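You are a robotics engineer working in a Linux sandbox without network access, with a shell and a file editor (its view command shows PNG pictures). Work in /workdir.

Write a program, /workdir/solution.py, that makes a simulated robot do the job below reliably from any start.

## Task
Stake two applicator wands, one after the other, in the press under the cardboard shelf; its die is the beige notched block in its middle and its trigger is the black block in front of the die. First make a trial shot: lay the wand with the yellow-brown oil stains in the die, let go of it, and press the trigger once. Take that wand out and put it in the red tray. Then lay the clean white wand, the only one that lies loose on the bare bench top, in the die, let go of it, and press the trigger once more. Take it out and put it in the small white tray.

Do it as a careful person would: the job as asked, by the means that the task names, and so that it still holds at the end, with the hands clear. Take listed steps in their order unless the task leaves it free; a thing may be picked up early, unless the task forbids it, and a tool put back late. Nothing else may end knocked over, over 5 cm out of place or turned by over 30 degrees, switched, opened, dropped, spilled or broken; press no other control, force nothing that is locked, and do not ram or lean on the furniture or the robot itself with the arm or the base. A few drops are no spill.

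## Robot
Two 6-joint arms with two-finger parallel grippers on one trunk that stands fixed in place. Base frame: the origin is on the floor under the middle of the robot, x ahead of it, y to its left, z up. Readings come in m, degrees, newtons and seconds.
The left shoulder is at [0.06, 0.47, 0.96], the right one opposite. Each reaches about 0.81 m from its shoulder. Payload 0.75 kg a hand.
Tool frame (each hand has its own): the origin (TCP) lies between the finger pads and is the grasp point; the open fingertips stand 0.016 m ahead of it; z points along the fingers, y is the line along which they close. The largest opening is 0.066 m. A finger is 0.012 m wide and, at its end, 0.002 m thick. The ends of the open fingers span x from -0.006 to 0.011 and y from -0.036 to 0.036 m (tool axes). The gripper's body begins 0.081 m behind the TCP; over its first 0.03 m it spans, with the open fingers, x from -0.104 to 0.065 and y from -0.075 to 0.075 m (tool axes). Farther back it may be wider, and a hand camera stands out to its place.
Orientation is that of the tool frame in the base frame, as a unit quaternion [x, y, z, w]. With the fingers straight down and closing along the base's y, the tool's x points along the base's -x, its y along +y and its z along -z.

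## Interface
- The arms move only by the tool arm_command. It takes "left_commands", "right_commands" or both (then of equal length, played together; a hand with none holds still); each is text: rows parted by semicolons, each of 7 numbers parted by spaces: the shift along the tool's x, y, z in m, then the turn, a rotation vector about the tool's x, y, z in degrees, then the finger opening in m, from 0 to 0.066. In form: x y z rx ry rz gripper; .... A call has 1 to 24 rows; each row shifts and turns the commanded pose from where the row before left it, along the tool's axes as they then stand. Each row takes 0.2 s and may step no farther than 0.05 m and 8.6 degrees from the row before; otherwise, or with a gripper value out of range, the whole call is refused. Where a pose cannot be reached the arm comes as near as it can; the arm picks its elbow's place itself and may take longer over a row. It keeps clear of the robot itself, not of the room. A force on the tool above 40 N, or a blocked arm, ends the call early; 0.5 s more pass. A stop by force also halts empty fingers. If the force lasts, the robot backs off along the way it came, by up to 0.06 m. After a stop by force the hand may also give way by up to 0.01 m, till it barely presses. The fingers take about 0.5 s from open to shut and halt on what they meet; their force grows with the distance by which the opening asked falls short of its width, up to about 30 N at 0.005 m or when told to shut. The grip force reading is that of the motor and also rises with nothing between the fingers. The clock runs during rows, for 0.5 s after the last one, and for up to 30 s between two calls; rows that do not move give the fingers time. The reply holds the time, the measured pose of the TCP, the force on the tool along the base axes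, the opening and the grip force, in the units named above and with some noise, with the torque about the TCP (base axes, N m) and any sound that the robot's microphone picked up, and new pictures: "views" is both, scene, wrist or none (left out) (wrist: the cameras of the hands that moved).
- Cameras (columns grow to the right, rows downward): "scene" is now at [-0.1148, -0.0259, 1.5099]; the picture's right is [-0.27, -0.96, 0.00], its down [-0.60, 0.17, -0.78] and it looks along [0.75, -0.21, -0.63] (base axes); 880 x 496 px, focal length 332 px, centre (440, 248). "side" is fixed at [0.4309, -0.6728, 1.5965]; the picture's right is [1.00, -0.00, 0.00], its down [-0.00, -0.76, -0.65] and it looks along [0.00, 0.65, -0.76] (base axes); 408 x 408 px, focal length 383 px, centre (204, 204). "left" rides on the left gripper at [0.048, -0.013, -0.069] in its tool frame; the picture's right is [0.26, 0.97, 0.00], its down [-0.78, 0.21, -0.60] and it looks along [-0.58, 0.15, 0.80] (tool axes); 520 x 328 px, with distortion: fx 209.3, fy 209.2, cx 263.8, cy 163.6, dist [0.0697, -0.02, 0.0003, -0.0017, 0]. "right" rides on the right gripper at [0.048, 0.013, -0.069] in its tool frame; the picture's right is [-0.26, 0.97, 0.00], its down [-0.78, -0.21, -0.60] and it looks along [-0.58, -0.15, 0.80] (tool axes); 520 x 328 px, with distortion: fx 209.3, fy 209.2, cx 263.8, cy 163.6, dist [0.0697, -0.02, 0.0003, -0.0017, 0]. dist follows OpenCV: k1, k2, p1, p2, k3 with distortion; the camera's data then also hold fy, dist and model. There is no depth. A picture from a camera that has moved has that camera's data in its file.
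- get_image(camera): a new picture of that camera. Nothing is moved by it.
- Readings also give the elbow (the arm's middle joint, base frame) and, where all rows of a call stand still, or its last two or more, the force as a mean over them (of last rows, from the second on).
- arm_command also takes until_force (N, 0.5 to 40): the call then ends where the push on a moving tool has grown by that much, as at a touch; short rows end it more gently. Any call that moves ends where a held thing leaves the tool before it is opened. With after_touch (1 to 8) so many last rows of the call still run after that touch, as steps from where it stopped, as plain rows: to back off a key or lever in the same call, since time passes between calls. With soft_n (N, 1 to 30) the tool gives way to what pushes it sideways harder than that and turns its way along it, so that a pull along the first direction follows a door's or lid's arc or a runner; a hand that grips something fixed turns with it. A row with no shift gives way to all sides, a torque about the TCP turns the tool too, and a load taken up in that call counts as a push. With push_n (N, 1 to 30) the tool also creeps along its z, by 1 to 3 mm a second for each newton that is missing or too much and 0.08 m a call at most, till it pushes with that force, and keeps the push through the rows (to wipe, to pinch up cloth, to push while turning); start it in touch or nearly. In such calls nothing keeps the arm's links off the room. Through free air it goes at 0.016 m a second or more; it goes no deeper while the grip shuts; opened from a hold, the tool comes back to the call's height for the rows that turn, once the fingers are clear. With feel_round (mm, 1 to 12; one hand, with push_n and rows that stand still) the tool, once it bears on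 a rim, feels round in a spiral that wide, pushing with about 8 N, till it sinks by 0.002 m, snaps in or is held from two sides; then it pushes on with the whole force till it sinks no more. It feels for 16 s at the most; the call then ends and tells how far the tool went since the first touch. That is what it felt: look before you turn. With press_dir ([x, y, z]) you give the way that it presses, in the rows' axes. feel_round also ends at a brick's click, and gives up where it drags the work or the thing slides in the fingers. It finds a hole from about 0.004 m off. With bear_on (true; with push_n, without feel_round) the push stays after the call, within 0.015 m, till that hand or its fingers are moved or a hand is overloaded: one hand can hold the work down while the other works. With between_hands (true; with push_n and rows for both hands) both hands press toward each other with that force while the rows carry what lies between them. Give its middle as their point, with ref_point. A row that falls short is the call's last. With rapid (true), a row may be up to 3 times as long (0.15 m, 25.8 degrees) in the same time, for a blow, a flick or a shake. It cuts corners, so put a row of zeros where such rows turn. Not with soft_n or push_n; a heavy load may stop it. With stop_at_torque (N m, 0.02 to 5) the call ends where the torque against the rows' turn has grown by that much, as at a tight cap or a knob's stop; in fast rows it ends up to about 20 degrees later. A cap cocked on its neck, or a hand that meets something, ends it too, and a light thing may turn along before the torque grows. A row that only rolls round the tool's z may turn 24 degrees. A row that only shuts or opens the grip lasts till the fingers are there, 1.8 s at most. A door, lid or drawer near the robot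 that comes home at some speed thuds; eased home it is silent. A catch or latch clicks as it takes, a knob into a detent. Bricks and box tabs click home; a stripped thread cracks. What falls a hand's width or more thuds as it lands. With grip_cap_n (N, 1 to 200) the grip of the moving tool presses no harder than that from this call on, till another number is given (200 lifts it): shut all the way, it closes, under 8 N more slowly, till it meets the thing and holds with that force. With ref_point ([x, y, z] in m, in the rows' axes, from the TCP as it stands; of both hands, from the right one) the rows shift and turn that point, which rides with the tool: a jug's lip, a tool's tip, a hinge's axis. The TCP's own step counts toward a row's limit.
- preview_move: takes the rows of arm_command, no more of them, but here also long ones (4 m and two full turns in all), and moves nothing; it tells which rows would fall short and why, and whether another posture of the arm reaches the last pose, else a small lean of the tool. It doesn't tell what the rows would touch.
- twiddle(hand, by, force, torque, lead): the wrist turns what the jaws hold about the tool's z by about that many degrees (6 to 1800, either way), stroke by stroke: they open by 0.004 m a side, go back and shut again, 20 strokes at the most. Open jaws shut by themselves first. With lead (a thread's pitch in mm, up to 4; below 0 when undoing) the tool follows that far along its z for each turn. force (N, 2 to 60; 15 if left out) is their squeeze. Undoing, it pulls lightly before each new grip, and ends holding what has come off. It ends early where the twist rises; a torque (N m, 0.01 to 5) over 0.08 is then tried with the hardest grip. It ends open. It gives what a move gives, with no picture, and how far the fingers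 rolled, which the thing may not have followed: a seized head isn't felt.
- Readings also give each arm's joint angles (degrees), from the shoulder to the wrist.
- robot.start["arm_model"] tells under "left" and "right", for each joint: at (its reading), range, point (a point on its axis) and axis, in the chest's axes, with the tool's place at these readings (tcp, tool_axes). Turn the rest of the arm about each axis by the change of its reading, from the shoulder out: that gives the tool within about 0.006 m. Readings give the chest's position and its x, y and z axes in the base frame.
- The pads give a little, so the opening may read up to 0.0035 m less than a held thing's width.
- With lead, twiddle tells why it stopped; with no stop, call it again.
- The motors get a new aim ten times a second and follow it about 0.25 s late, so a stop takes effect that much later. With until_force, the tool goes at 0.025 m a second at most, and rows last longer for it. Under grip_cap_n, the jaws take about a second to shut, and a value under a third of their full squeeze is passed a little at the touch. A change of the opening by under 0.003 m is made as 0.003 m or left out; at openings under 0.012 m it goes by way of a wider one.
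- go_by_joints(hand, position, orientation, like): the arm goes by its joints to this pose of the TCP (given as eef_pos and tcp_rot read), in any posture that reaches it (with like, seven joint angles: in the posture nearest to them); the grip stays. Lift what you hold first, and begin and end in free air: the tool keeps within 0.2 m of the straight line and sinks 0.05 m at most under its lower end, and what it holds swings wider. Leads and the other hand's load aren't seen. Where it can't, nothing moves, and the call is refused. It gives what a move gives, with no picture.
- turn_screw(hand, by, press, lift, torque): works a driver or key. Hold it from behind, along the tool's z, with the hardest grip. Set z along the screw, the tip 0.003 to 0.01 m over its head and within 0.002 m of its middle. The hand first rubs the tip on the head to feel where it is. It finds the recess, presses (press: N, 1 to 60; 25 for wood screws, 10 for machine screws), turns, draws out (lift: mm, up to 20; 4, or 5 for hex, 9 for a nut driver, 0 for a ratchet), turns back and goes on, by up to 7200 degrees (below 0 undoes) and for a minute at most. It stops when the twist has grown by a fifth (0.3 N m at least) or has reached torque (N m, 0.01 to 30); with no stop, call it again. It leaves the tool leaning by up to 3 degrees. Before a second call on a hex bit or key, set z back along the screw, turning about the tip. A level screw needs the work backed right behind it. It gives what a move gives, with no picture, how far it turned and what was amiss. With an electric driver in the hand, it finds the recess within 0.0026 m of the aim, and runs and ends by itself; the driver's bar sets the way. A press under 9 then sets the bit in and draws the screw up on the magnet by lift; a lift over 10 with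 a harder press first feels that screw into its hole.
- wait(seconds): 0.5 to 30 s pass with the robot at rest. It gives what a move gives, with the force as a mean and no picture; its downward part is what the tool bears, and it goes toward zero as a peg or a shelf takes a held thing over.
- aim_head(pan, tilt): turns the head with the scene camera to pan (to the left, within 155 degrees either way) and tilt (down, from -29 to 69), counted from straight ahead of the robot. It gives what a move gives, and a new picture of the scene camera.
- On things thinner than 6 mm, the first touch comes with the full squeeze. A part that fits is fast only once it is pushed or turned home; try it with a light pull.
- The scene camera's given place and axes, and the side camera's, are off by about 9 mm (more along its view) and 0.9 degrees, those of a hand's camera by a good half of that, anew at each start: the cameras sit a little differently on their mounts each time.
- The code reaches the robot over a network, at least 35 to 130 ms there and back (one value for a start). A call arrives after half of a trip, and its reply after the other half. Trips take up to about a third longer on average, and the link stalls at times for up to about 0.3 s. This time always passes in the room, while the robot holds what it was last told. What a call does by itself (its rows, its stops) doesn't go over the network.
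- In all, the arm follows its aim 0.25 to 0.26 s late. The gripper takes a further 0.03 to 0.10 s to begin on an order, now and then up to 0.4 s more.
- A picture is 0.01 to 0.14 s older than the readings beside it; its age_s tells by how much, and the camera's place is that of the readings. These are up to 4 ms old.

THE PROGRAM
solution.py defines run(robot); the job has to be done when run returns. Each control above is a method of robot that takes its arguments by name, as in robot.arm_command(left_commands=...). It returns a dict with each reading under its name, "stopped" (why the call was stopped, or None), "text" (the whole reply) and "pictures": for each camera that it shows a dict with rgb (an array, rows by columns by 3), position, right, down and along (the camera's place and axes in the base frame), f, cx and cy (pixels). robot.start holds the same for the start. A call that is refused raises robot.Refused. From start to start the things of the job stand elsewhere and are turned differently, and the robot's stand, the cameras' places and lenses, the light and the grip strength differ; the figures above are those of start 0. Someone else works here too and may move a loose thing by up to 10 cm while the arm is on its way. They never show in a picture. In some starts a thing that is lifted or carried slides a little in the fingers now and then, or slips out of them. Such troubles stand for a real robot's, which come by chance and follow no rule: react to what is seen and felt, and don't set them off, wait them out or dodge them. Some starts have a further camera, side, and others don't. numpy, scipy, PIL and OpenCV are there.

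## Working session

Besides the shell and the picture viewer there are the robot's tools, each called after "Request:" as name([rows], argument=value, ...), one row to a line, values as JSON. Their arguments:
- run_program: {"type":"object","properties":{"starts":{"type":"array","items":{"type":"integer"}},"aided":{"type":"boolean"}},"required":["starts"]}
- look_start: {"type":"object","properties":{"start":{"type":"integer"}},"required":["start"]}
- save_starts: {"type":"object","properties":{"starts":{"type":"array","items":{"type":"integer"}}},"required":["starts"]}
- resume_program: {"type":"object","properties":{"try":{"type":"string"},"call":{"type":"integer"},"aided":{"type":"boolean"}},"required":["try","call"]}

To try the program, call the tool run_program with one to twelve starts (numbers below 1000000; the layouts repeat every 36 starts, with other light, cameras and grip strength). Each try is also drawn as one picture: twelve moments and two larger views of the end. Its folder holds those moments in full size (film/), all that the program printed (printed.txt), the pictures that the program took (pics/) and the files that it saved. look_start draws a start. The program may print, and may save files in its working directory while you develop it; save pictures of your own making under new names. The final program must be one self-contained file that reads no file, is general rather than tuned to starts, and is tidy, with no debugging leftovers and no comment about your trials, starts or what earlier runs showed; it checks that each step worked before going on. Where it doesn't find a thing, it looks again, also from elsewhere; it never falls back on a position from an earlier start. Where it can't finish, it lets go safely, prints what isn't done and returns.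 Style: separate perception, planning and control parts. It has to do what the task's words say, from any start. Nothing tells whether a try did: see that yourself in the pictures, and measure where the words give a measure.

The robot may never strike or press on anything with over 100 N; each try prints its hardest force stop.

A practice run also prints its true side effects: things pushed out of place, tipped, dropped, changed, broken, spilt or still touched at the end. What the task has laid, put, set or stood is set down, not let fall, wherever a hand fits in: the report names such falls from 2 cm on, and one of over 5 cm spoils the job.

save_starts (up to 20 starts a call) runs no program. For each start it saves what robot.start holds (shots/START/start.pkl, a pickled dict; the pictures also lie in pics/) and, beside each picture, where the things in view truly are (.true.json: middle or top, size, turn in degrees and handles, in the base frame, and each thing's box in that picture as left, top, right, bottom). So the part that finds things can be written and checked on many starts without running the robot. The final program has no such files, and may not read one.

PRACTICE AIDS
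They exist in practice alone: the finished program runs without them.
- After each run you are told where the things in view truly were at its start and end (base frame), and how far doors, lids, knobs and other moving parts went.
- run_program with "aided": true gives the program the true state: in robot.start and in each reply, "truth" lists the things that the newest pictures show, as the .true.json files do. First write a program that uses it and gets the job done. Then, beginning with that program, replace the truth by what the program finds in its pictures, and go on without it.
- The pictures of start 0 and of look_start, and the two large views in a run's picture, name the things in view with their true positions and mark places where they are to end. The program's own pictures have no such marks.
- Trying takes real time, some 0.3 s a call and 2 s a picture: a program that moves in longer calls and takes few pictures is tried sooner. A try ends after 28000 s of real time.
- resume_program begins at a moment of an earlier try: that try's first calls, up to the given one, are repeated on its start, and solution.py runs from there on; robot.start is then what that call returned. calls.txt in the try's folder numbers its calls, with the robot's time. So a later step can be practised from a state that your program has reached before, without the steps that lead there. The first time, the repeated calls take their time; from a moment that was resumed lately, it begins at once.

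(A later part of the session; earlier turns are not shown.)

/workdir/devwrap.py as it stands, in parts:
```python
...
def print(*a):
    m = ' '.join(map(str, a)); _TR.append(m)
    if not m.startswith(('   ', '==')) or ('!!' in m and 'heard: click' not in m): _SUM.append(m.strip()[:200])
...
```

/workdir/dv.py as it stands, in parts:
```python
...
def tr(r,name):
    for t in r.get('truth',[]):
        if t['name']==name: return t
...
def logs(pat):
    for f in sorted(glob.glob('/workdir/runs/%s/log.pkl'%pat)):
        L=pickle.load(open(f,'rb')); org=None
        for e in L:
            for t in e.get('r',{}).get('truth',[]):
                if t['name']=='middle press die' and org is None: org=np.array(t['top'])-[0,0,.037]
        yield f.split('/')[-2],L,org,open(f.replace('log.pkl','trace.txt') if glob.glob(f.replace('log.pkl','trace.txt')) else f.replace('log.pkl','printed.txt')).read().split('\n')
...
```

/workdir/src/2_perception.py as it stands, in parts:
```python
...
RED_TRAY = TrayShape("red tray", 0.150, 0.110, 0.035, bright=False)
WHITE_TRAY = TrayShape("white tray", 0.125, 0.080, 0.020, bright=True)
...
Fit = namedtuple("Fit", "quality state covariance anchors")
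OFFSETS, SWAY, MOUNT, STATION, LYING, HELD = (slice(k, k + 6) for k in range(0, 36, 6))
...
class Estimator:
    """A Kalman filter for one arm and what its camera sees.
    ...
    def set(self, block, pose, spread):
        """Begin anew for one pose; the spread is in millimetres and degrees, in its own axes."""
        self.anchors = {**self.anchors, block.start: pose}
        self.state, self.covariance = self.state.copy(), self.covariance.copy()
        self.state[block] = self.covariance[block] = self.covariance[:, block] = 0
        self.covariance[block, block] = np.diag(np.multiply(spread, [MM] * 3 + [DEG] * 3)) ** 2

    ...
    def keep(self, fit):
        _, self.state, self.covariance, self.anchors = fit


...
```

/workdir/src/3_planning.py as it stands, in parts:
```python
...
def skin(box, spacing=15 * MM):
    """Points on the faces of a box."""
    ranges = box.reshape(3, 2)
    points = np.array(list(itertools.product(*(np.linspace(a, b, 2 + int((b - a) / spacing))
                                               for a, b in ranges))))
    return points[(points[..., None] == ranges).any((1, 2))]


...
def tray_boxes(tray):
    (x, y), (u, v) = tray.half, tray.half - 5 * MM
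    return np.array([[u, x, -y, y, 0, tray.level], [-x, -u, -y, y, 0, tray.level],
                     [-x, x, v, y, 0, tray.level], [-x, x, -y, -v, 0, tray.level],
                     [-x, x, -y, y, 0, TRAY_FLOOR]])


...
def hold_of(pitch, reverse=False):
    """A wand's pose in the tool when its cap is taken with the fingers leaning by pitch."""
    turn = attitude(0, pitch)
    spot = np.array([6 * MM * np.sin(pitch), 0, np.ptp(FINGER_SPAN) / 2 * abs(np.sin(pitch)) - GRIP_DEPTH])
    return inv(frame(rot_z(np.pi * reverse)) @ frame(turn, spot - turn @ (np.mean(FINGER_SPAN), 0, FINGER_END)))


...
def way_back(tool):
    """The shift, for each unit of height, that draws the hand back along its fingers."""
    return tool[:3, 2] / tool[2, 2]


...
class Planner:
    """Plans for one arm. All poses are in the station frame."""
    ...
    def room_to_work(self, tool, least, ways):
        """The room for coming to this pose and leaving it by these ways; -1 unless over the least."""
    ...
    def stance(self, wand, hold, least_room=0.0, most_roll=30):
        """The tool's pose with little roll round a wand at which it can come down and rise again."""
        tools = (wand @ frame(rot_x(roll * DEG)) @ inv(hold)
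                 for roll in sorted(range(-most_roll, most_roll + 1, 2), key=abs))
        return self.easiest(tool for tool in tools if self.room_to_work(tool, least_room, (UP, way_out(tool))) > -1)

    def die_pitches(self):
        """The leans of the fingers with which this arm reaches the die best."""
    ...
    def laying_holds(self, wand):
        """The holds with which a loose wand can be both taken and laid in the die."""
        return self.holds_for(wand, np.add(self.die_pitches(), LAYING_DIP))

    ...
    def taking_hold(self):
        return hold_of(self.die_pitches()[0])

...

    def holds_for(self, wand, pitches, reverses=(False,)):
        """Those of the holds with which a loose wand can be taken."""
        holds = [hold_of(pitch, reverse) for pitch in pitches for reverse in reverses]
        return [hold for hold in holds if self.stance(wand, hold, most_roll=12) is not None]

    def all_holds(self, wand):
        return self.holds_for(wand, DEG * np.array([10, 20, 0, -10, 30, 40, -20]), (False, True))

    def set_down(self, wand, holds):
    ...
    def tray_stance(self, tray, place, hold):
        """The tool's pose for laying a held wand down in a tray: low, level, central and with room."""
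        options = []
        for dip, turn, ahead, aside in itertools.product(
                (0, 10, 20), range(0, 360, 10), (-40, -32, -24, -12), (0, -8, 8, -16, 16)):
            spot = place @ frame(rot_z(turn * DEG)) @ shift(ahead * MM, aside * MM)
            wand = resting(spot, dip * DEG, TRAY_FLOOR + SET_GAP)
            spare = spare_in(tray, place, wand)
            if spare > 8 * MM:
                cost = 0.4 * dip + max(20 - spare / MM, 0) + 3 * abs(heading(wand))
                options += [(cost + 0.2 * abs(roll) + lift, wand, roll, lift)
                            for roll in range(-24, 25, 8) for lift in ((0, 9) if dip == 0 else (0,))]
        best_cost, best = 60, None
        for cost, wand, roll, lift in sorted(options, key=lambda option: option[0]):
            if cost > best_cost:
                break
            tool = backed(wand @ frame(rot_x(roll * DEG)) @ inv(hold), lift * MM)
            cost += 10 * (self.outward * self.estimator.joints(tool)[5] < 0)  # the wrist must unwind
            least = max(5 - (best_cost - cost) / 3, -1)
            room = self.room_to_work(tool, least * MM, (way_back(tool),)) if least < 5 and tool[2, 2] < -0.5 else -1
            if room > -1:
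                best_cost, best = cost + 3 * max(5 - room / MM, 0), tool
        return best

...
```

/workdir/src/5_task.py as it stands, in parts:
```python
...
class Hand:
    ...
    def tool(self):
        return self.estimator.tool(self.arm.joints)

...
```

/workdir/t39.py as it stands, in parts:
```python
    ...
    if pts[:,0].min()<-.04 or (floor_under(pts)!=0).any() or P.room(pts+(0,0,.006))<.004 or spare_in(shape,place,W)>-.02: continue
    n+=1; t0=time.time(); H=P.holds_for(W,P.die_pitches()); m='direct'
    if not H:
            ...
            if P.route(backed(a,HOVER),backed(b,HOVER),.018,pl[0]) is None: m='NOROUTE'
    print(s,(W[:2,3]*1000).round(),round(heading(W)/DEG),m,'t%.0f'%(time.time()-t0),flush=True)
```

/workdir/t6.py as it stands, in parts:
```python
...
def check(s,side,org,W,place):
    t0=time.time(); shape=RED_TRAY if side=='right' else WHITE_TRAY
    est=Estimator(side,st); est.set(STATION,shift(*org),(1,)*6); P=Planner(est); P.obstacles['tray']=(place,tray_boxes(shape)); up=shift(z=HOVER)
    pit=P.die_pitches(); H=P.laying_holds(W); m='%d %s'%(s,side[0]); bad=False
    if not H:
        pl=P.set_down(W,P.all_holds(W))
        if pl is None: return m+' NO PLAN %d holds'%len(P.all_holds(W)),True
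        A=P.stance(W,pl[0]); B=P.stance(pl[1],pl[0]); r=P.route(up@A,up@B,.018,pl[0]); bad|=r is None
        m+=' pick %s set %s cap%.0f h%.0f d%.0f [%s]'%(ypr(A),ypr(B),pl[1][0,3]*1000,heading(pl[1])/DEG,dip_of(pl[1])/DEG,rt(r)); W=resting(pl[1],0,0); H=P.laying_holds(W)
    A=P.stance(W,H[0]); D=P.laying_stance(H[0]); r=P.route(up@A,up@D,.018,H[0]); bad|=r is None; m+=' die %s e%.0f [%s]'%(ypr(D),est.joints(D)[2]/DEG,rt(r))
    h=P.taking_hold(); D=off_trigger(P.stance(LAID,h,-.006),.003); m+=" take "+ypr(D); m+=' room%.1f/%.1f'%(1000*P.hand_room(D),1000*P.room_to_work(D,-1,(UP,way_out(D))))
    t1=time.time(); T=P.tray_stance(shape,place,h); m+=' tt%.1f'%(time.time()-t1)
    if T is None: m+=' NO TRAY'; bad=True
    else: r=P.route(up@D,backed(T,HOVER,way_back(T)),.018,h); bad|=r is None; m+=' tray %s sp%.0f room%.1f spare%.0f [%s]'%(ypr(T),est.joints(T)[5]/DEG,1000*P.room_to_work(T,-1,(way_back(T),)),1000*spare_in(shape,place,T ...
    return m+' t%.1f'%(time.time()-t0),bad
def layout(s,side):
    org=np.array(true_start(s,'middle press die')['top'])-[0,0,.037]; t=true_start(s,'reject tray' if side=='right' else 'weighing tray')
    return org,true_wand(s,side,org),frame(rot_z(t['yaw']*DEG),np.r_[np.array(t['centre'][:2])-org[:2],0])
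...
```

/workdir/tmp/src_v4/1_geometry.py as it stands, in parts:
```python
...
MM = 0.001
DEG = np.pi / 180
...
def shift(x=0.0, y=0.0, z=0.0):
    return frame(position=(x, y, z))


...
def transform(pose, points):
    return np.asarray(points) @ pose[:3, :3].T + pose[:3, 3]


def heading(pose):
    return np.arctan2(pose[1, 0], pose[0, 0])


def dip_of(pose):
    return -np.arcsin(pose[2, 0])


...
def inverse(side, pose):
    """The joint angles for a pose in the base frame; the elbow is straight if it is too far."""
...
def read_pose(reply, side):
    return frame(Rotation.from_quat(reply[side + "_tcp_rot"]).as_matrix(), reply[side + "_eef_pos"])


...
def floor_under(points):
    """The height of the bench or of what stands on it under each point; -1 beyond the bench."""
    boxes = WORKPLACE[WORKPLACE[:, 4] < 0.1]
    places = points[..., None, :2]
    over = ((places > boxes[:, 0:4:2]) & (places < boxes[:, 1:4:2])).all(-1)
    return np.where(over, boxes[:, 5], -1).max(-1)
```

```bash
cd /workdir && cat > t52.py <<'EOF'
from dv import *
for name,L,org,T in logs(sys.argv[1]):
    if org is None: continue
    seqs=[]; cur=None; R={e['n']:e['r'] for e in L if 'r' in e}
    for t in L:
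        if t['name']!='track': continue
        if not t['holding']: cur=None; continue
        if t['block']!=HELD or (cur and cur[-1][0]==t['n']): continue
        r=R[t['n']]; w=tr(r,'oil-stained wand' if t['side']=='right' else 'applicator wand')
        if not w: continue
        est=Estimator(t['side'],L[0]['r']); est.keep(Fit(*t['before'])); tool=est.tool(inverse(t['side'],read_pose(r,t['side'])))
        if cur is None: cur=[]; seqs.append(cur)
        cur.append((t['n'],transform(inv(tool),np.array(w['centre'])-org)*1000,r[t['side']+'_opening']*1000))
    print(name[:3]+name[9:],' '.join('%.0f'%np.ptp([c[1] for c in s],axis=0).max() for s in seqs if len(s)>1),end=' | ')
EOF
python3 t52.py "02[0-6]_*"; echo
cat > t53.py <<'EOF'
from t6 import *
side=sys.argv[1]; rng=np.random.default_rng(int(sys.argv[2])); shape=RED_TRAY if side=='right' else WHITE_TRAY; n=0
while n<int(sys.argv[3]):
    s=int(rng.integers(36)); org,W,place=layout(s,side)
    a=rng.uniform(0,7); d=rng.uniform(.04,.1); place=shift(d*np.cos(a),d*np.sin(a))@place
    pts=transform(place,np.vstack([skin(b+np.array([-8,8,-8,8,0,0])*MM) for b in tray_boxes(shape)]))
    if pts[:,0].min()<-.05 or (floor_under(pts)!=0).any(): continue
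    est=Estimator(side,st); est.set(STATION,shift(*org),(1,)*6); P=Planner(est); P.obstacles['tray']=(place,tray_boxes(shape))
    n+=1; t0=time.time(); h=P.taking_hold(); T=P.tray_stance(shape,place,h)
    print(s,(place[:2,3]*1000).round().astype(int),round(heading(place)/DEG),'NONE' if T is None else 'ok%.0f'%(1000*P.room_to_work(T,-1,(way_back(T),))),end=' | ',flush=True)
print()
EOF
(timeout 500 python3 t53.py right 1 40 > tmp/a.txt &  timeout 500 python3 t53.py left 1 40 > tmp/b.txt; wait); cat tmp/a.txt tmp/b.txt
```

```text
02036 4 2 4 6 | 02040 5 2 5 4 | 02041 1 1 3 4 | 02047 1 2 3 5 | 02064 2 2 4 6 | 02067 2 4 2 3 | 0211001 3 1 3 4 | 02110010 4 2 5 2 4 | 0212002 2 3 3 5 | 0213003 2 3 2 3 | 0214004 1 2 3 8 | 0215005 1 2 4 5 | 0216006 6 3 4 6 | 0217007 2 2 7 7 | 0218008 5 4 4 5 | 0219009 3 2 5 7 | 02210010  | 0222002  | 02240  | 02247  | 02267  | 0229009  | 02310010 3 2 2 4 | 0232002 2 5 5 4 | 02340 1 3 5 6 | 02347 1 1 3 3 | 02367 2 4 2 4 | 02520011 2 6 3 5 | 02547 1 2 2 4 | 02549 4 3 3 5 | 02569 1 2 3 3 | 02630024 1 2 3 5 | 02630026 3 2 2 4 | 02630028 3 2 7 6 | 02630032  | 02630037 5 2 4 4 | 02630038 3 3 2 3 | 02630042 6 4 | 02630046 2 5 4 4 | 02630052 3 4 2 3 | 02630058 1 4 3 3 | 
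18 [ 139 -401] -70 ok8 | 15 [ 149 -442] 14 ok5 | 31 [  61 -343] 146 ok5 | 27 [ 145 -446] -78 ok9 | 4 [ 137 -365] -56 ok7 | 3 [  76 -449] 82 ok9 | 18 [ 135 -480] -70 ok5 | 33 [  96 -350] -167 ok4 | 16 [ 156 -354] 93 ok6 | 23 [  49 -355] -16 ok7 | 20 [  60 -474] 8 ok7 | 18 [ 129 -345] -70 ok6 | 2 [ 149 -477] 63 ok7 | 17 [ 235 -435] 176 ok7 | 2 [ 180 -451] 63 ok9 | 9 [ 125 -443] -30 ok7 | 10 [ 156 -446] 98 ok7 | 32 [  94 -526] 80 ok4 | 2 [  99 -356] 63 ok11 | 23 [  79 -353] -16 ok7 | 11 [ 121 -370] 84 ok10 | 2 [  61 -412] 63 ok8 | 15 [ 107 -377] 14 ok5 | 9 [  55 -390] -30 ok7 | 5 [ 115 -371] -83 ok9 | 9 [ 144 -424] -30 ok7 | 27 [  46 -374] -78 ok8 | 4 [  95 -484] -56 ok7 | 21 [  76 -354] -3 ok4 | 25 [ 117 -515] -86 ok9 | 11 [ 134 -412] 84 ok8 | 25 [ 130 -520] -86 ok9 | 27 [ 111 -476] -78 ok9 | 20 [  86 -452] 8 ok7 | 28 [  47 -460] 9 ok7 | 3 [  66 -396] 82 ok7 | 14 [ 148 -463] 64 ok7 | 27 [  47 -377] -78 ok8 | 18 [ 134 -394] -70 ok8 | 26 [ 117 -353] 99 ok6 | 
17 [160 396] 0 ok8 | 18 [170 386] -179 ok6 | 31 [172 348] 0 NONE | 15 [ 83 351] 0 ok8 | 27 [184 398] 0 ok6 | 16 [187 355] 0 NONE | 24 [155 346] 0 NONE | 17 [203 351] 0 NONE | 2 [183 368] 0 ok1 | 22 [194 382] 0 ok-0 | 11 [159 354] 0 NONE | 24 [171 380] 0 ok8 | 9 [ 74 346] 0 ok7 | 7 [192 345] 0 NONE | 34 [178 361] 3 NONE | 25 [184 386] 0 ok6 | 18 [165 393] -179 ok7 | 26 [156 380] 0 ok8 | 10 [187 353] 0 NONE | 30 [165 390] 0 ok5 | 21 [161 396] 0 ok3 | 25 [163 394] 0 ok5 | 28 [207 380] -6 ok5 | 2 [179 394] 0 ok5 | 9 [159 384] 0 ok6 | 1 [174 373] 0 ok5 | 16 [204 391] 0 ok6 | 4 [201 353] 180 NONE | 22 [191 394] 0 ok5 | 31 [158 385] 0 ok2 | 34 [178 399] 3 ok4 | 20 [155 360] 0 ok2 | 34 [172 396] 3 ok5 | 7 [177 379] 0 ok7 | 2 [155 399] 0 ok6 | 32 [186 385] 0 ok3 | 18 [199 397] -179 ok5 | 35 [159 390] 0 ok8 | 7 [157 369] 0 ok4 |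 1 [166 368] 0 ok3 | 
```

```bash
cd /workdir && python3 - <<'EOF'
p='src/3_planning.py'; s=open(p).read()
s=s.replace('''                (0, 10, 20), range(0, 360, 10), (-40, -32, -24, -12), (0, -8, 8, -16, 16)):''','''                (0, 10, 20, -10, -20), range(0, 360, 10), (-46, -40, -32, -24, -12), (0, -8, 8, -16, 16, -24, 24)):''')
s=s.replace('''            if spare > 8 * MM:
                cost = 0.4 * dip + max(20 - spare / MM, 0) + 3 * abs(heading(wand))
                options += [(cost + 0.2 * abs(roll) + lift, wand, roll, lift)
                            for roll in range(-24, 25, 8) for lift in ((0, 9) if dip == 0 else (0,))]
        best_cost, best = 60, None''','''            if spare > 5 * MM:
                cost = (max(0.4 * dip, -2 * dip) + 3 * abs(heading(wand))
                        + np.interp(spare / MM, (5, 8, 20), (40, 12, 0)))
                options += [(cost + 0.2 * abs(roll) + lift ** 2 / 9, wand, roll, lift)
                            for roll in range(-32, 33, 8) for lift in ((0, 9, 15) if dip <= 0 else (0,))]
        best_cost, best = 120, None''')
s=s.replace('''    def holds_for(self, wand, pitches, reverses=(False,)):
        """Those of the holds with which a loose wand can be taken."""
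        holds = [hold_of(pitch, reverse) for pitch in pitches for reverse in reverses]
        return [hold for hold in holds if self.stance(wand, hold, most_roll=12) is not None]

    def all_holds(self, wand):
        return self.holds_for(wand, DEG * np.array([10, 20, 0, -10, 30, 40, -20]), (False, True))
''','''    def holds_for(self, wand, pitches, reverses=(False,), least_room=0.0, most_roll=12):
        """Those of the holds with which a loose wand can be taken."""
        holds = [hold_of(pitch, reverse) for pitch in pitches for reverse in reverses]
        return [hold for hold in holds if self.stance(wand, hold, least_room, most_roll) is not None]

    def all_holds(self, wand):
        """All holds for a loose wand; those with little room only if there are no others."""
        pitches = DEG * np.array([10, 20, 0, -10, 30, 40, -20, 50, -30, -40])
        return (self.holds_for(wand, pitches, (False, True))
                or self.holds_for(wand, pitches, (False, True), -4 * MM, 30))
''')
open(p,'w').write(s)
s=open('t39.py').read().replace("P.holds_for(W,P.die_pitches())","P.laying_holds(W)").replace(",flush=True)",",end=' | ',flush=True)").replace(".round(),",".round().astype(int),")
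open('t39.py','w').write(s)
s=open('t53.py').read().replace("'ok%.0f'%(1000*P.room_to_work(T,-1,(way_back(T),)))","'ok%.0f z%.0f d%.0f t%.0f'%(1000*P.room_to_work(T,-1,(way_back(T),)),1000*(T@h)[2,3],dip_of(T@h)/DEG,time.time()-t0)")
open('t53.py','w').write(s)
EOF
(timeout 560 python3 t53.py left 1 24 > tmp/a.txt &  (timeout 280 python3 t39.py left 1 24; echo; timeout 280 python3 t39.py right 1 24) > tmp/b.txt; wait); cat tmp/a.txt; echo; cat tmp/b.txt
```

```text
17 [160 396] 0 ok7 z29 d20 t3 | 18 [170 386] -179 ok6 z29 d20 t4 | 31 [172 348] 0 NONE | 15 [ 83 351] 0 ok8 z23 d-0 t1 | 27 [184 398] 0 ok6 z29 d20 t4 | 16 [187 355] 0 ok2 z29 d20 t12 | 24 [155 346] 0 ok-1 z24 d0 t18 | 17 [203 351] 0 NONE | 2 [183 368] 0 ok1 z29 d20 t7 | 22 [194 382] 0 ok5 z29 d20 t2 | 11 [159 354] 0 ok1 z29 d20 t14 | 24 [171 380] 0 ok8 z29 d20 t5 | 9 [ 74 346] 0 ok7 z14 d-0 t1 | 7 [192 345] 0 ok-0 z29 d20 t22 | 34 [178 361] 3 ok3 z29 d20 t8 | 25 [184 386] 0 ok6 z29 d20 t4 | 18 [165 393] -179 ok7 z29 d20 t4 | 26 [156 380] 0 ok8 z29 d20 t3 | 10 [187 353] 0 ok2 z29 d20 t9 | 30 [165 390] 0 ok5 z29 d20 t3 | 21 [161 396] 0 ok6 z29 d20 t2 | 25 [163 394] 0 ok5 z29 d20 t2 | 28 [207 380] -6 ok5 z29 d20 t3 | 2 [179 394] 0 ok6 z29 d20 t2 | 

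10 [ 32 362] -147 turn t2 | 10 [ 49 251] -174 turn t9 | 19 [ 32 230] -179 turn t5 | 27 [ 52 244] -165 turn t3 | 5 [ 33 364] -172 turn t1 | 28 [ 43 275] -167 turn t7 | 25 [ 57 316] -172 turn t5 | 21 [ 44 288] -164 turn t7 | 33 [ 26 245] 179 turn t14 | 26 [ 41 268] 178 turn t9 | 13 [ 64 321] -169 turn t3 | 1 [ 30 274] -168 turn t9 | 15 [ 61 319] -177 turn t3 | 24 [ 81 316] 174 NOHOLD t1 | 32 [ 92 321] -172 NOHOLD t1 | 5 [ 24 273] -164 turn t8 | 16 [ 34 369] -159 turn t1 | 22 [ 27 356] -137 turn t1 | 32 [ 85 312] -174 NOHOLD t1 | 24 [ 69 310] -157 turn t5 | 31 [ 42 265] -150 turn t2 | 15 [ 31 262] -155 turn t2 | 29 [ 28 357] 174 turn t1 | 26 [ 31 270] -170 turn t11 | 
17 [  17 -273] -64 turn t2 | 27 [  44 -269] -92 turn t3 | 19 [ -14 -372] -108 turn t1 | 27 [   7 -358] -94 turn t1 | 32 [  26 -351] -111 turn t1 | 28 [  -2 -326] -96 turn t1 | 25 [  44 -279] -63 turn t2 | 25 [  11 -285] -101 turn t1 | 7 [  39 -331] -98 turn t1 | 21 [  -2 -313] -93 turn t1 | 20 [  59 -307] -84 turn t1 | 19 [  41 -257] -74 turn t3 | 6 [  18 -272] -89 turn t1 | 26 [  -5 -334] -111 turn t1 | 19 [  39 -337] -70 turn t1 | 1 [ -17 -328] -97 turn t1 | 15 [  15 -282] -106 turn t1 | 14 [  67 -274] -115 turn t3 | 32 [  14 -281] -63 turn t1 | 14 [  31 -269] -75 turn t3 | 23 [  17 -269] -103 turn t1 | 34 [  22 -271] -111 turn t1 | 24 [  36 -286] -115 turn t1 | 32 [  46 -280] -101 turn t1 | 
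```

```bash
cd /workdir; ls; wc -l src/*; cat mk.sh
```

```text
b2.py
ba0.py
ba1.py
ba2.py
body.py
ck.py
core0.py
crop.py
dev.py
devwrap.py
dv.py
exp1.py
exp2.py
exp20.py
exp3.py
exp4.py
fing.py
fr.py
jl.py
kin.py
lib0.py
lib1.py
mk.sh
mkres.py
mkset2.py
mont.py
pics
pv.py
pw.py
relabel.py
runs
shots
solution.py
src
src_bak_w8
start0
t1.py
t10.py
t11.py
t12.py
t13.py
t14.py
t15.py
t16.py
t17.py
t18.py
t19.py
t2.py
t20.py
t21.py
t22.py
t23.py
t24.py
t25.py
t26.py
t27.py
t28.py
t29.py
t3.py
t30.py
t31.py
t32.py
t33.py
t34.py
t35.py
t36.py
t37.py
t38.py
t39.py
t4.py
t40.py
t41.py
t42.py
t43.py
t44.py
t45.py
t46.py
t47.py
t48.py
t49.py
t5.py
t50.py
t51.py
t52.py
t53.py
t6.py
t7.py
t8.py
t9.py
tmp
tools_dump.py
tri.py
v1.py
  154 src/1_geometry.py
  532 src/2_perception.py
  295 src/3_planning.py
  106 src/4_control.py
  439 src/5_task.py
 1526 total
#!/bin/bash
cd /workdir; cat src/[1-5]_*.py > solution.py; [ "$1" = final ] || cat devwrap.py >> solution.py; [ -n "$2" ] && cat $2 >> solution.py; python3 -c "import solution" && python3 -m pyflakes solution.py 2>/dev/null; wc -l solution.py
```

```bash
cd /workdir; cat src/5_task*
```

```text
# ======================================================================================
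# The job
# ======================================================================================
TRIES = 4

# Stands for looking: x, distance outward, z, yaw, pitch and roll (degrees), as for the left hand.
PRESS_STANDS = [(0.43, 0.04, 0.96, 0, 38, -10), (0.46, 0.07, 0.97, 0, 40, -10),  # in the base frame
                (0.42, -0.02, 0.96, 0, 38, -20), (0.44, 0.12, 0.98, 0, 42, 0)]
TRAY_STANDS = [(0.04, 0.39, 0.20, 15, 38), (-0.02, 0.46, 0.22, 25, 38), (-0.03, 0.30, 0.22, 0, 38),
               (0.04, 0.44, 0.22, 40, 38), (-0.08, 0.39, 0.20, 15, 38), (0.02, 0.32, 0.24, 5, 45),
               (-0.09, 0.45, 0.20, 30, 38), (0.02, 0.42, 0.14, 15, 45)]
WAND_STANDS = [(-0.04, 0.31, 0.13, 5, 35), (-0.03, 0.38, 0.15, 15, 35), (-0.05, 0.25, 0.12, 0, 40),
               (0.03, 0.41, 0.17, 15, 38), (-0.06, 0.15, 0.13, 0, 35), (-0.06, 0.03, 0.13, 0, 35, -14)]


class Setback(Exception):
    """A step did not work; the job may try it again."""


class Hand:
    """One arm with its camera and its skills. Poses are in the station frame."""

    def __init__(self, robot, side):
        self.side = side
        self.arm = Arm(robot, side)
        self.estimator = Estimator(side, robot.start)
        self.observer = Observer(self.estimator)
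        self.planner = Planner(self.estimator)
        self.outward = self.planner.outward
        self.holding = False
        self.at_work = False
        self.view = self.tray_place = None

    @property
    def tool(self):
        return self.estimator.tool(self.arm.joints)

    @property
    def hold(self):
        return self.estimator.pose(HELD) if self.holding else None

    def pose(self, x, outward, z, yaw=0, pitch=35, roll=0):
        """A tool pose given for the left hand, and mirrored for the right one."""
        return frame(attitude(self.outward * yaw * DEG, pitch * DEG, self.outward * roll * DEG),
                     (x, self.outward * outward, z))

    def need(self, plan, purpose):
        if plan is None:
            raise Setback(f"the {self.side} hand has no way to {purpose}")
        return plan

    # ---- moving ----
    def check_hold(self):
        if self.holding and self.arm.gap < 3 * MM:
            self.holding = False
            raise Setback("the wand slipped out of the fingers")

    def move(self, plan_path):
        """Follow a path. Friction alone can stop the arm, so it is planned and tried anew."""
        for _ in range(TRIES):
            ran_through = self.arm.follow([self.estimator.joints(pose) for pose in plan_path()])
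            self.check_hold()
            if ran_through:
                return
        raise Setback(f"the {self.side} arm was stopped: {self.arm.reply['stopped'] or 'out of reach'}")

    def travel(self, goal):
        self.move(lambda: self.need(self.planner.route(self.tool, goal, self.arm.gap, self.hold), "pass"))

    def slide(self, goal):
        self.move(lambda: self.planner.segment(self.tool, goal, 10 * MM))

    def swing(self, goal):
        """Move high above the bench; the goal is in the base frame."""
        self.move(lambda: self.planner.segment(self.tool, inv(self.estimator.pose(STATION)) @ goal))

    def sink(self, goal, way=UP, tolerance=1.5 * MM):
        """Come down on a pose from this way in ever shorter steps, growing more lenient if it takes long."""
        for grace in MM * np.array([0, 0, 0, 0.3, 0.6, 0.9, 1.2]):
            height = self.tool[2, 3] - goal[2, 3]
            due, low = backed(goal, height, way), height < MM + grace
            if low and norm(due[:2, 3] - self.tool[:2, 3]) < tolerance + grace:
                break
            aim = backed(goal, min(height, max(height - 2 * MM, 0) / 3), way)
            self.arm.creep(self.estimator.joints(due), self.estimator.joints(aim), braced=low)
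            self.check_hold()
        miss = self.tool[:3, 3] - goal[:3, 3]
        if miss[2] > 4 * MM or norm(miss[:2]) > 3 * tolerance + 2 * MM:
            raise Setback(f"the {self.side} hand did not get to its place")

    def rise(self, way=None):
        if way is None:
            way = UP if self.holding else way_out(self.tool)
        goal = backed(self.tool, HOVER, way)
        self.arm.lift_off(1.5 * MM)
        self.slide(goal)

    def set_fingers(self, opening):
        for _ in range(TRIES):
            if self.arm.set_fingers(opening):
                break
        self.check_hold()

    def park(self):
        self.swing(frame(attitude(self.outward * np.pi), (0.30, self.outward * 0.40, 1.08)))

    def withdraw(self):
        if self.at_work:
            self.travel(self.pose(-0.15, 0.3, 0.25, 10, 20))

    # ---- looking ----
    def look(self, takes=8):
        self.view = self.arm.picture(takes)
        self.check_hold()
        self.observer.take_in(self.view, self.holding)
        return self.view

    def survey(self, stands, shape=None, place=None):
        """Pictures from those of the stands that are free, first those that show this shape best."""
        goals = [self.pose(*stand) for stand in stands]
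        if place is not None:
            mount = self.estimator.pose(MOUNT)
            goals.sort(key=lambda goal: -self.view.share(shape, inv(goal @ mount) @ place))
        for goal in goals:
            if self.planner.reaches(goal) and self.planner.hand_room(goal, self.arm.gap) > 10 * MM:
                self.travel(goal)
                yield self.look()

    def find_press(self, expected):
        self.swing(self.pose(0.38, 0.22, 1.0, 0, 25))
        for stand in PRESS_STANDS:
            self.swing(self.pose(*stand))
            view, unknowing = self.look(), self.estimator.snapshot()
            if self.observer.find_press(view, expected):
                seen = [self.view_die(*stand) for stand in ((-0.04, 0.0, 0.125), (-0.03, 0.05, 0.105))]
                if any(seen):
                    self.at_work = True
                    return
            self.estimator.keep(unknowing)
        raise Setback(f"the {self.side} hand's camera did not find the press")

    def view_die(self, *stand):
        self.travel(self.planner.easiest(self.pose(*stand, 0, 35, -roll) for roll in range(6, 40, 4)))
        return self.observer.follow_press(self.look(), 12 * MM)

    def check_press(self, span, wand=None):
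        view = self.look(takes=1)
        if not self.observer.follow_press(view, span, wand):
            raise Setback("the press is not to be seen where it was")
        return view

    def note_tray(self, tray, place):
        """Keep clear of the tray from now on, if it was seen. Tells whether it was."""
        if place is not None:
            self.tray_place = place
            self.planner.obstacles["tray"] = (place, tray_boxes(tray))
        return place is not None

    def find_tray(self, tray):
        for view in self.survey(TRAY_STANDS, tray, self.tray_place):
            if self.note_tray(tray, self.observer.find_tray(view, tray, (0.13, self.outward * 0.4, 0))):
                return
        raise Setback(f"the {tray.name} was not found")

    def find_wand(self, stained):
        for view in self.survey(WAND_STANDS):
            wand = self.observer.find_wand(view, self.tool[:2, 3] + (0.07, 0), stained)
            if wand is not None:
                return lying(wand, 0)
        raise Setback("the wand was not found")

    def see_wand(self, view, span):
        wand = self.observer.follow_wand(view, span, 3 * DEG)
        if wand is None:
            raise Setback("the wand is not where it was")
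        return wand

    def see_in_die(self):
        """The pose of a wand that lies in the die or askew on top of it, or None."""
        view = self.check_press(10 * MM, LAID)
        self.estimator.set(LYING, LAID, (4, 3, 0.3, 0.1, 0.3, 4))
        wand = self.observer.follow_wand(view, 12 * MM, 6 * DEG)
        if wand is not None and in_die(wand):
            return level(wand)
        return self.observer.follow_wand(view, 20 * MM, 30 * DEG, lying(LAID, -8 * DEG), 0.6)

    def measure_wand(self, wand, hold):
        """A loose wand's pose. Only pictures from two sides tell how it dips, and so how far off it is."""
        tool = self.need(self.planner.stance(wand, hold, -6 * MM), "get at the wand")
        planes = []
        for stand in self.planner.side_stands(wand, backed(tool, HOVER, way_out(tool))):
            self.travel(stand)
            sighting = self.observer.sight_wand(self.look(), wand)
            if sighting is None:
                raise Setback("the wand is not where it was")
            wand = sighting[0]
            planes.append(sighting[1] / norm(sighting[1]))
        axis = np.cross(*planes)
        dip = -np.arctan(axis[2] / (axis @ level(wand)[:3, 0])) if norm(axis) > 0.1 else 0.0
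        if dip > -4 * DEG:
            dip = WAND_LEAN * (dip > 0.4 * WAND_LEAN)
        self.estimator.set(LYING, lying(wand, dip), (6, 6, 0.3, 0.1, 0.2, 3))
        return self.see_wand(self.view, 10 * MM)

    # ---- handling ----
    def grasp(self, wand, hold, see):
        """From above a wand, come down round its cap, looking on the way, and lift it."""
        tool = off_trigger(self.need(self.planner.stance(wand, hold, -6 * MM), "get at the wand"), 3 * MM)
        self.set_fingers(GRIP_GAP)
        self.slide(backed(tool, 23 * MM, way_out(tool)))
        for height, tolerance in ((10 * MM, 2 * MM), (0, 1.5 * MM)):
            seen = see()
            tool, wand = seen @ inv(wand) @ tool, seen
            self.sink(backed(tool, height, way_out(tool)), way_out(tool), tolerance)
        with contextlib.suppress(Setback):  # the fingers may hide too much of it by now
            wand = see()
        x, _, z = (inv(hold) @ inv(self.tool) @ wand)[:3, 3]
        self.set_fingers(0.0)
        if not 1.75 * CAP_RADIUS < self.arm.gap < 2.3 * CAP_RADIUS:
            raise Setback("the fingers missed the cap")
        self.estimator.set(HELD, hold @ shift(x, 0, z), np.ones(6))
        self.holding = True
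        self.rise()
        self.look()

    def take_loose(self, wand, hold):
        self.grasp(self.measure_wand(wand, hold), hold, lambda: self.see_wand(self.look(), 6 * MM))

    def over_die(self):
        """Go to look at the die. Gives the pose of the wand in it, or None."""
        tool = self.need(self.planner.stance(LAID, self.planner.taking_hold(), -6 * MM), "reach the die")
        self.travel(backed(tool, HOVER, way_out(tool)))
        return self.see_in_die()

    def take_from_die(self, wand):
        hold = self.planner.taking_hold()
        if not in_die(wand):
            wand = self.measure_wand(wand, hold)
        self.grasp(wand, hold, lambda: self.see_wand(self.check_press(4 * MM, wand), 4 * MM))

    def take_for_die(self, wand):
        """Take a loose wand, setting it down and taking it anew if it lies the wrong way round."""
        for _ in range(TRIES):
            holds = self.planner.laying_holds(wand)
            if holds:
                return self.take_loose(wand, holds[0])
            hold, spot = self.need(self.planner.set_down(wand, self.planner.all_holds(wand)), "turn the wand")
            self.take_loose(wand, hold)
            wand = self.put_down(spot)
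        raise Setback("the wand would not lie the right way round")

    def release(self, way=None):
        self.holding = False
        self.set_fingers(GRIP_GAP)
        if self.arm.gap < GRIP_GAP - 4 * MM:
            self.set_fingers(GRIP_GAP)
        self.rise(way)
        self.set_fingers(WIDE_OPEN)

    def lower(self, tool, way_in, way_off):
        """From above, set the held wand down with the tool at this pose. Gives where it should lie."""
        self.slide(backed(tool, 15 * MM, way_in))
        self.sink(tool, way_in, 3 * MM)
        wand = self.tool @ self.hold
        self.release(way_off)
        return lying(wand, 0)

    def put_down(self, spot):
        tool = self.need(self.planner.stance(spot, self.hold, -2 * MM), "set the wand down")
        self.travel(backed(tool, HOVER))
        return self.lower(tool, UP, way_out(tool))

    def lay_in_die(self):
        """Bring the wand down into the notch, slanting so that its tip ends at the back stop, and let go."""
        def stance(height):
            return backed(self.need(self.planner.laying_stance(self.hold), "reach the die"), height, slant)

        slant = np.array([-0.25, 0.0, 1.0])
        self.travel(stance(HOVER))
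        self.check_press(10 * MM)
        self.slide(stance(22 * MM))
        for height, tolerance in ((10 * MM, 1.5 * MM), (0, 1.2 * MM), (0, 1.2 * MM)):
            self.check_press(4 * MM)
            self.sink(stance(height), slant, tolerance)
        self.release()

    def press_trigger(self):
        """Push the trigger down with shut fingers, a step at a time, until it clicks."""
        touch = self.planner.trigger_stance()
        self.travel(backed(touch, HOVER))
        if self.see_in_die() is None:
            if self.over_die() is None:
                raise Setback("the wand is gone from the die")
            self.travel(backed(touch, HOVER))
        self.set_fingers(0.0)
        self.slide(backed(touch, 22 * MM))
        self.check_press(4 * MM, LAID)
        self.sink(backed(touch, 5 * MM), tolerance=2 * MM)
        for _ in range(18):
            if not self.arm.clicks:
                self.arm.play([shift(z=-1.5 * MM) @ self.arm.command] * 2)
        self.arm.lift_off(8 * MM)
        if not self.arm.clicks:
            raise Setback("the trigger did not click")

    def lay_in_tray(self, tray):
        for _ in range(TRIES):
            self.find_tray(tray)
            place = self.tray_place
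            tool = self.need(self.planner.tray_stance(tray, place, self.hold), f"get into the {tray.name}")
            way = way_back(tool)
            self.travel(backed(tool, HOVER, way))
            if self.note_tray(tray, self.observer.follow_tray(self.look(), tray, place)):
                return self.lower(shift(*self.tray_place[:3, 3] - place[:3, 3]) @ tool, way, way)
        raise Setback(f"the {tray.name} did not stay in its place")

    def lies_in_tray(self, tray, wand):
        for view in itertools.chain([self.look()], self.survey(TRAY_STANDS[:4], WAND, wand)):
            seen = self.observer.follow_wand(view, 25 * MM, 21 * DEG, wand)
            if seen is not None:
                self.find_tray(tray)
                return spare_in(tray, self.tray_place, seen) > 0
        return False

    def get_clear(self):
        """End up above the work with empty, open fingers; a held wand is set down on the bench."""
        if self.arm.opening < GRIP_GAP and self.arm.gap > 3 * MM and not self.holding:
            self.set_fingers(GRIP_GAP)
        if self.planner.hand_room(self.tool, WIDE_OPEN) < 15 * MM:
            self.rise()
        if self.holding:
            self.put_down(self.need(self.planner.set_down(self.tool, [self.hold]), "set the wand down")[1])
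        self.set_fingers(WIDE_OPEN)


class Staking:
    """One wand's way from the bench through the press to its tray."""

    def __init__(self, name, stained, tray, hand, presser):
        self.name, self.stained, self.tray, self.hand, self.presser = name, stained, tray, hand, presser
        self.may_be_in_die = self.done = False
        self.shots = 0

    def undone(self):
        steps = [(self.shots == 1, f"stake the {self.name} with one shot ({self.shots} heard)"),
                 (self.done, f"put the {self.name} in the {self.tray.name}")]
        return [step for done, step in steps if not done]

    def listen(self):
        """Count the clicks that the two hands have heard as this wand's shots. Tells whether there was one."""
        for arm in (self.hand.arm, self.presser.arm):
            self.shots, arm.clicks = self.shots + arm.clicks, 0
        return self.shots > 0

    def load(self):
        """Get the wand to lie in the die, right up to the back stop, where the pins meet its stem."""
        hand = self.hand
        wand = hand.over_die() if self.may_be_in_die else None
        for _ in range(TRIES):
            if wand is None:
                hand.take_for_die(hand.find_wand(self.stained))
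            elif in_die(wand, 2.3 * MM):
                return
            else:
                hand.take_from_die(wand)
            self.may_be_in_die = True
            hand.lay_in_die()
            wand = hand.see_in_die()
        if wand is None or not in_die(wand, 2.3 * MM):
            raise Setback("the wand would not lie right in the die")

    def shoot(self):
        if self.presser is not self.hand:
            self.hand.withdraw()
        try:
            self.presser.press_trigger()
        finally:
            self.presser.get_clear()
            if self.presser is not self.hand:
                self.presser.withdraw()

    def unload(self):
        hand = self.hand
        wand = hand.over_die()
        if wand is None:
            wand = hand.find_wand(self.stained)
            if spare_in(self.tray, hand.tray_place, wand) > 0:
                return
            holds = hand.planner.laying_holds(wand) or hand.planner.all_holds(wand)
            hand.take_loose(wand, hand.need(next(iter(holds), None), "get at the wand"))
        else:
            hand.take_from_die(wand)
        if not hand.lies_in_tray(self.tray, hand.lay_in_tray(self.tray)):
            raise Setback(f"the wand is not to be seen in the {self.tray.name}")

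    def carry_out(self):
        hand = self.hand
        hand.find_press(shift(0.51, 0.0, 0.75))
        for _ in range(2 * TRIES):
            try:
                if not self.listen():
                    hand.find_tray(self.tray)
                    self.load()
                    if self.listen():
                        print(f"{self.name}: the trigger went off as the wand was laid, so it is not pressed again")
                    else:
                        self.shoot()
                self.unload()
                self.done = True
                break
            except Setback as setback:
                print(f"{self.name}: {setback}")
                hand.get_clear()
            finally:
                self.listen()
        hand.withdraw()


def run(robot):
    right, left = Hand(robot, "right"), Hand(robot, "left")
    stakings = [Staking("oil-stained wand", True, RED_TRAY, right, right),
                Staking("clean wand", False, WHITE_TRAY, left, right)]
    try:
        left.park()
        right.park()
        for staking in stakings:
            staking.carry_out()
            if not staking.done:
                break
    except (Setback, robot.Refused) as trouble:
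        print(f"giving up: {trouble}")
        for hand in (right, left):
            with contextlib.suppress(Setback, robot.Refused):
                hand.get_clear()
                hand.withdraw()
    undone = [step for staking in stakings for step in staking.undone()]
    print("not done: " + "; ".join(undone) if undone else "both wands are staked and in their trays")
```

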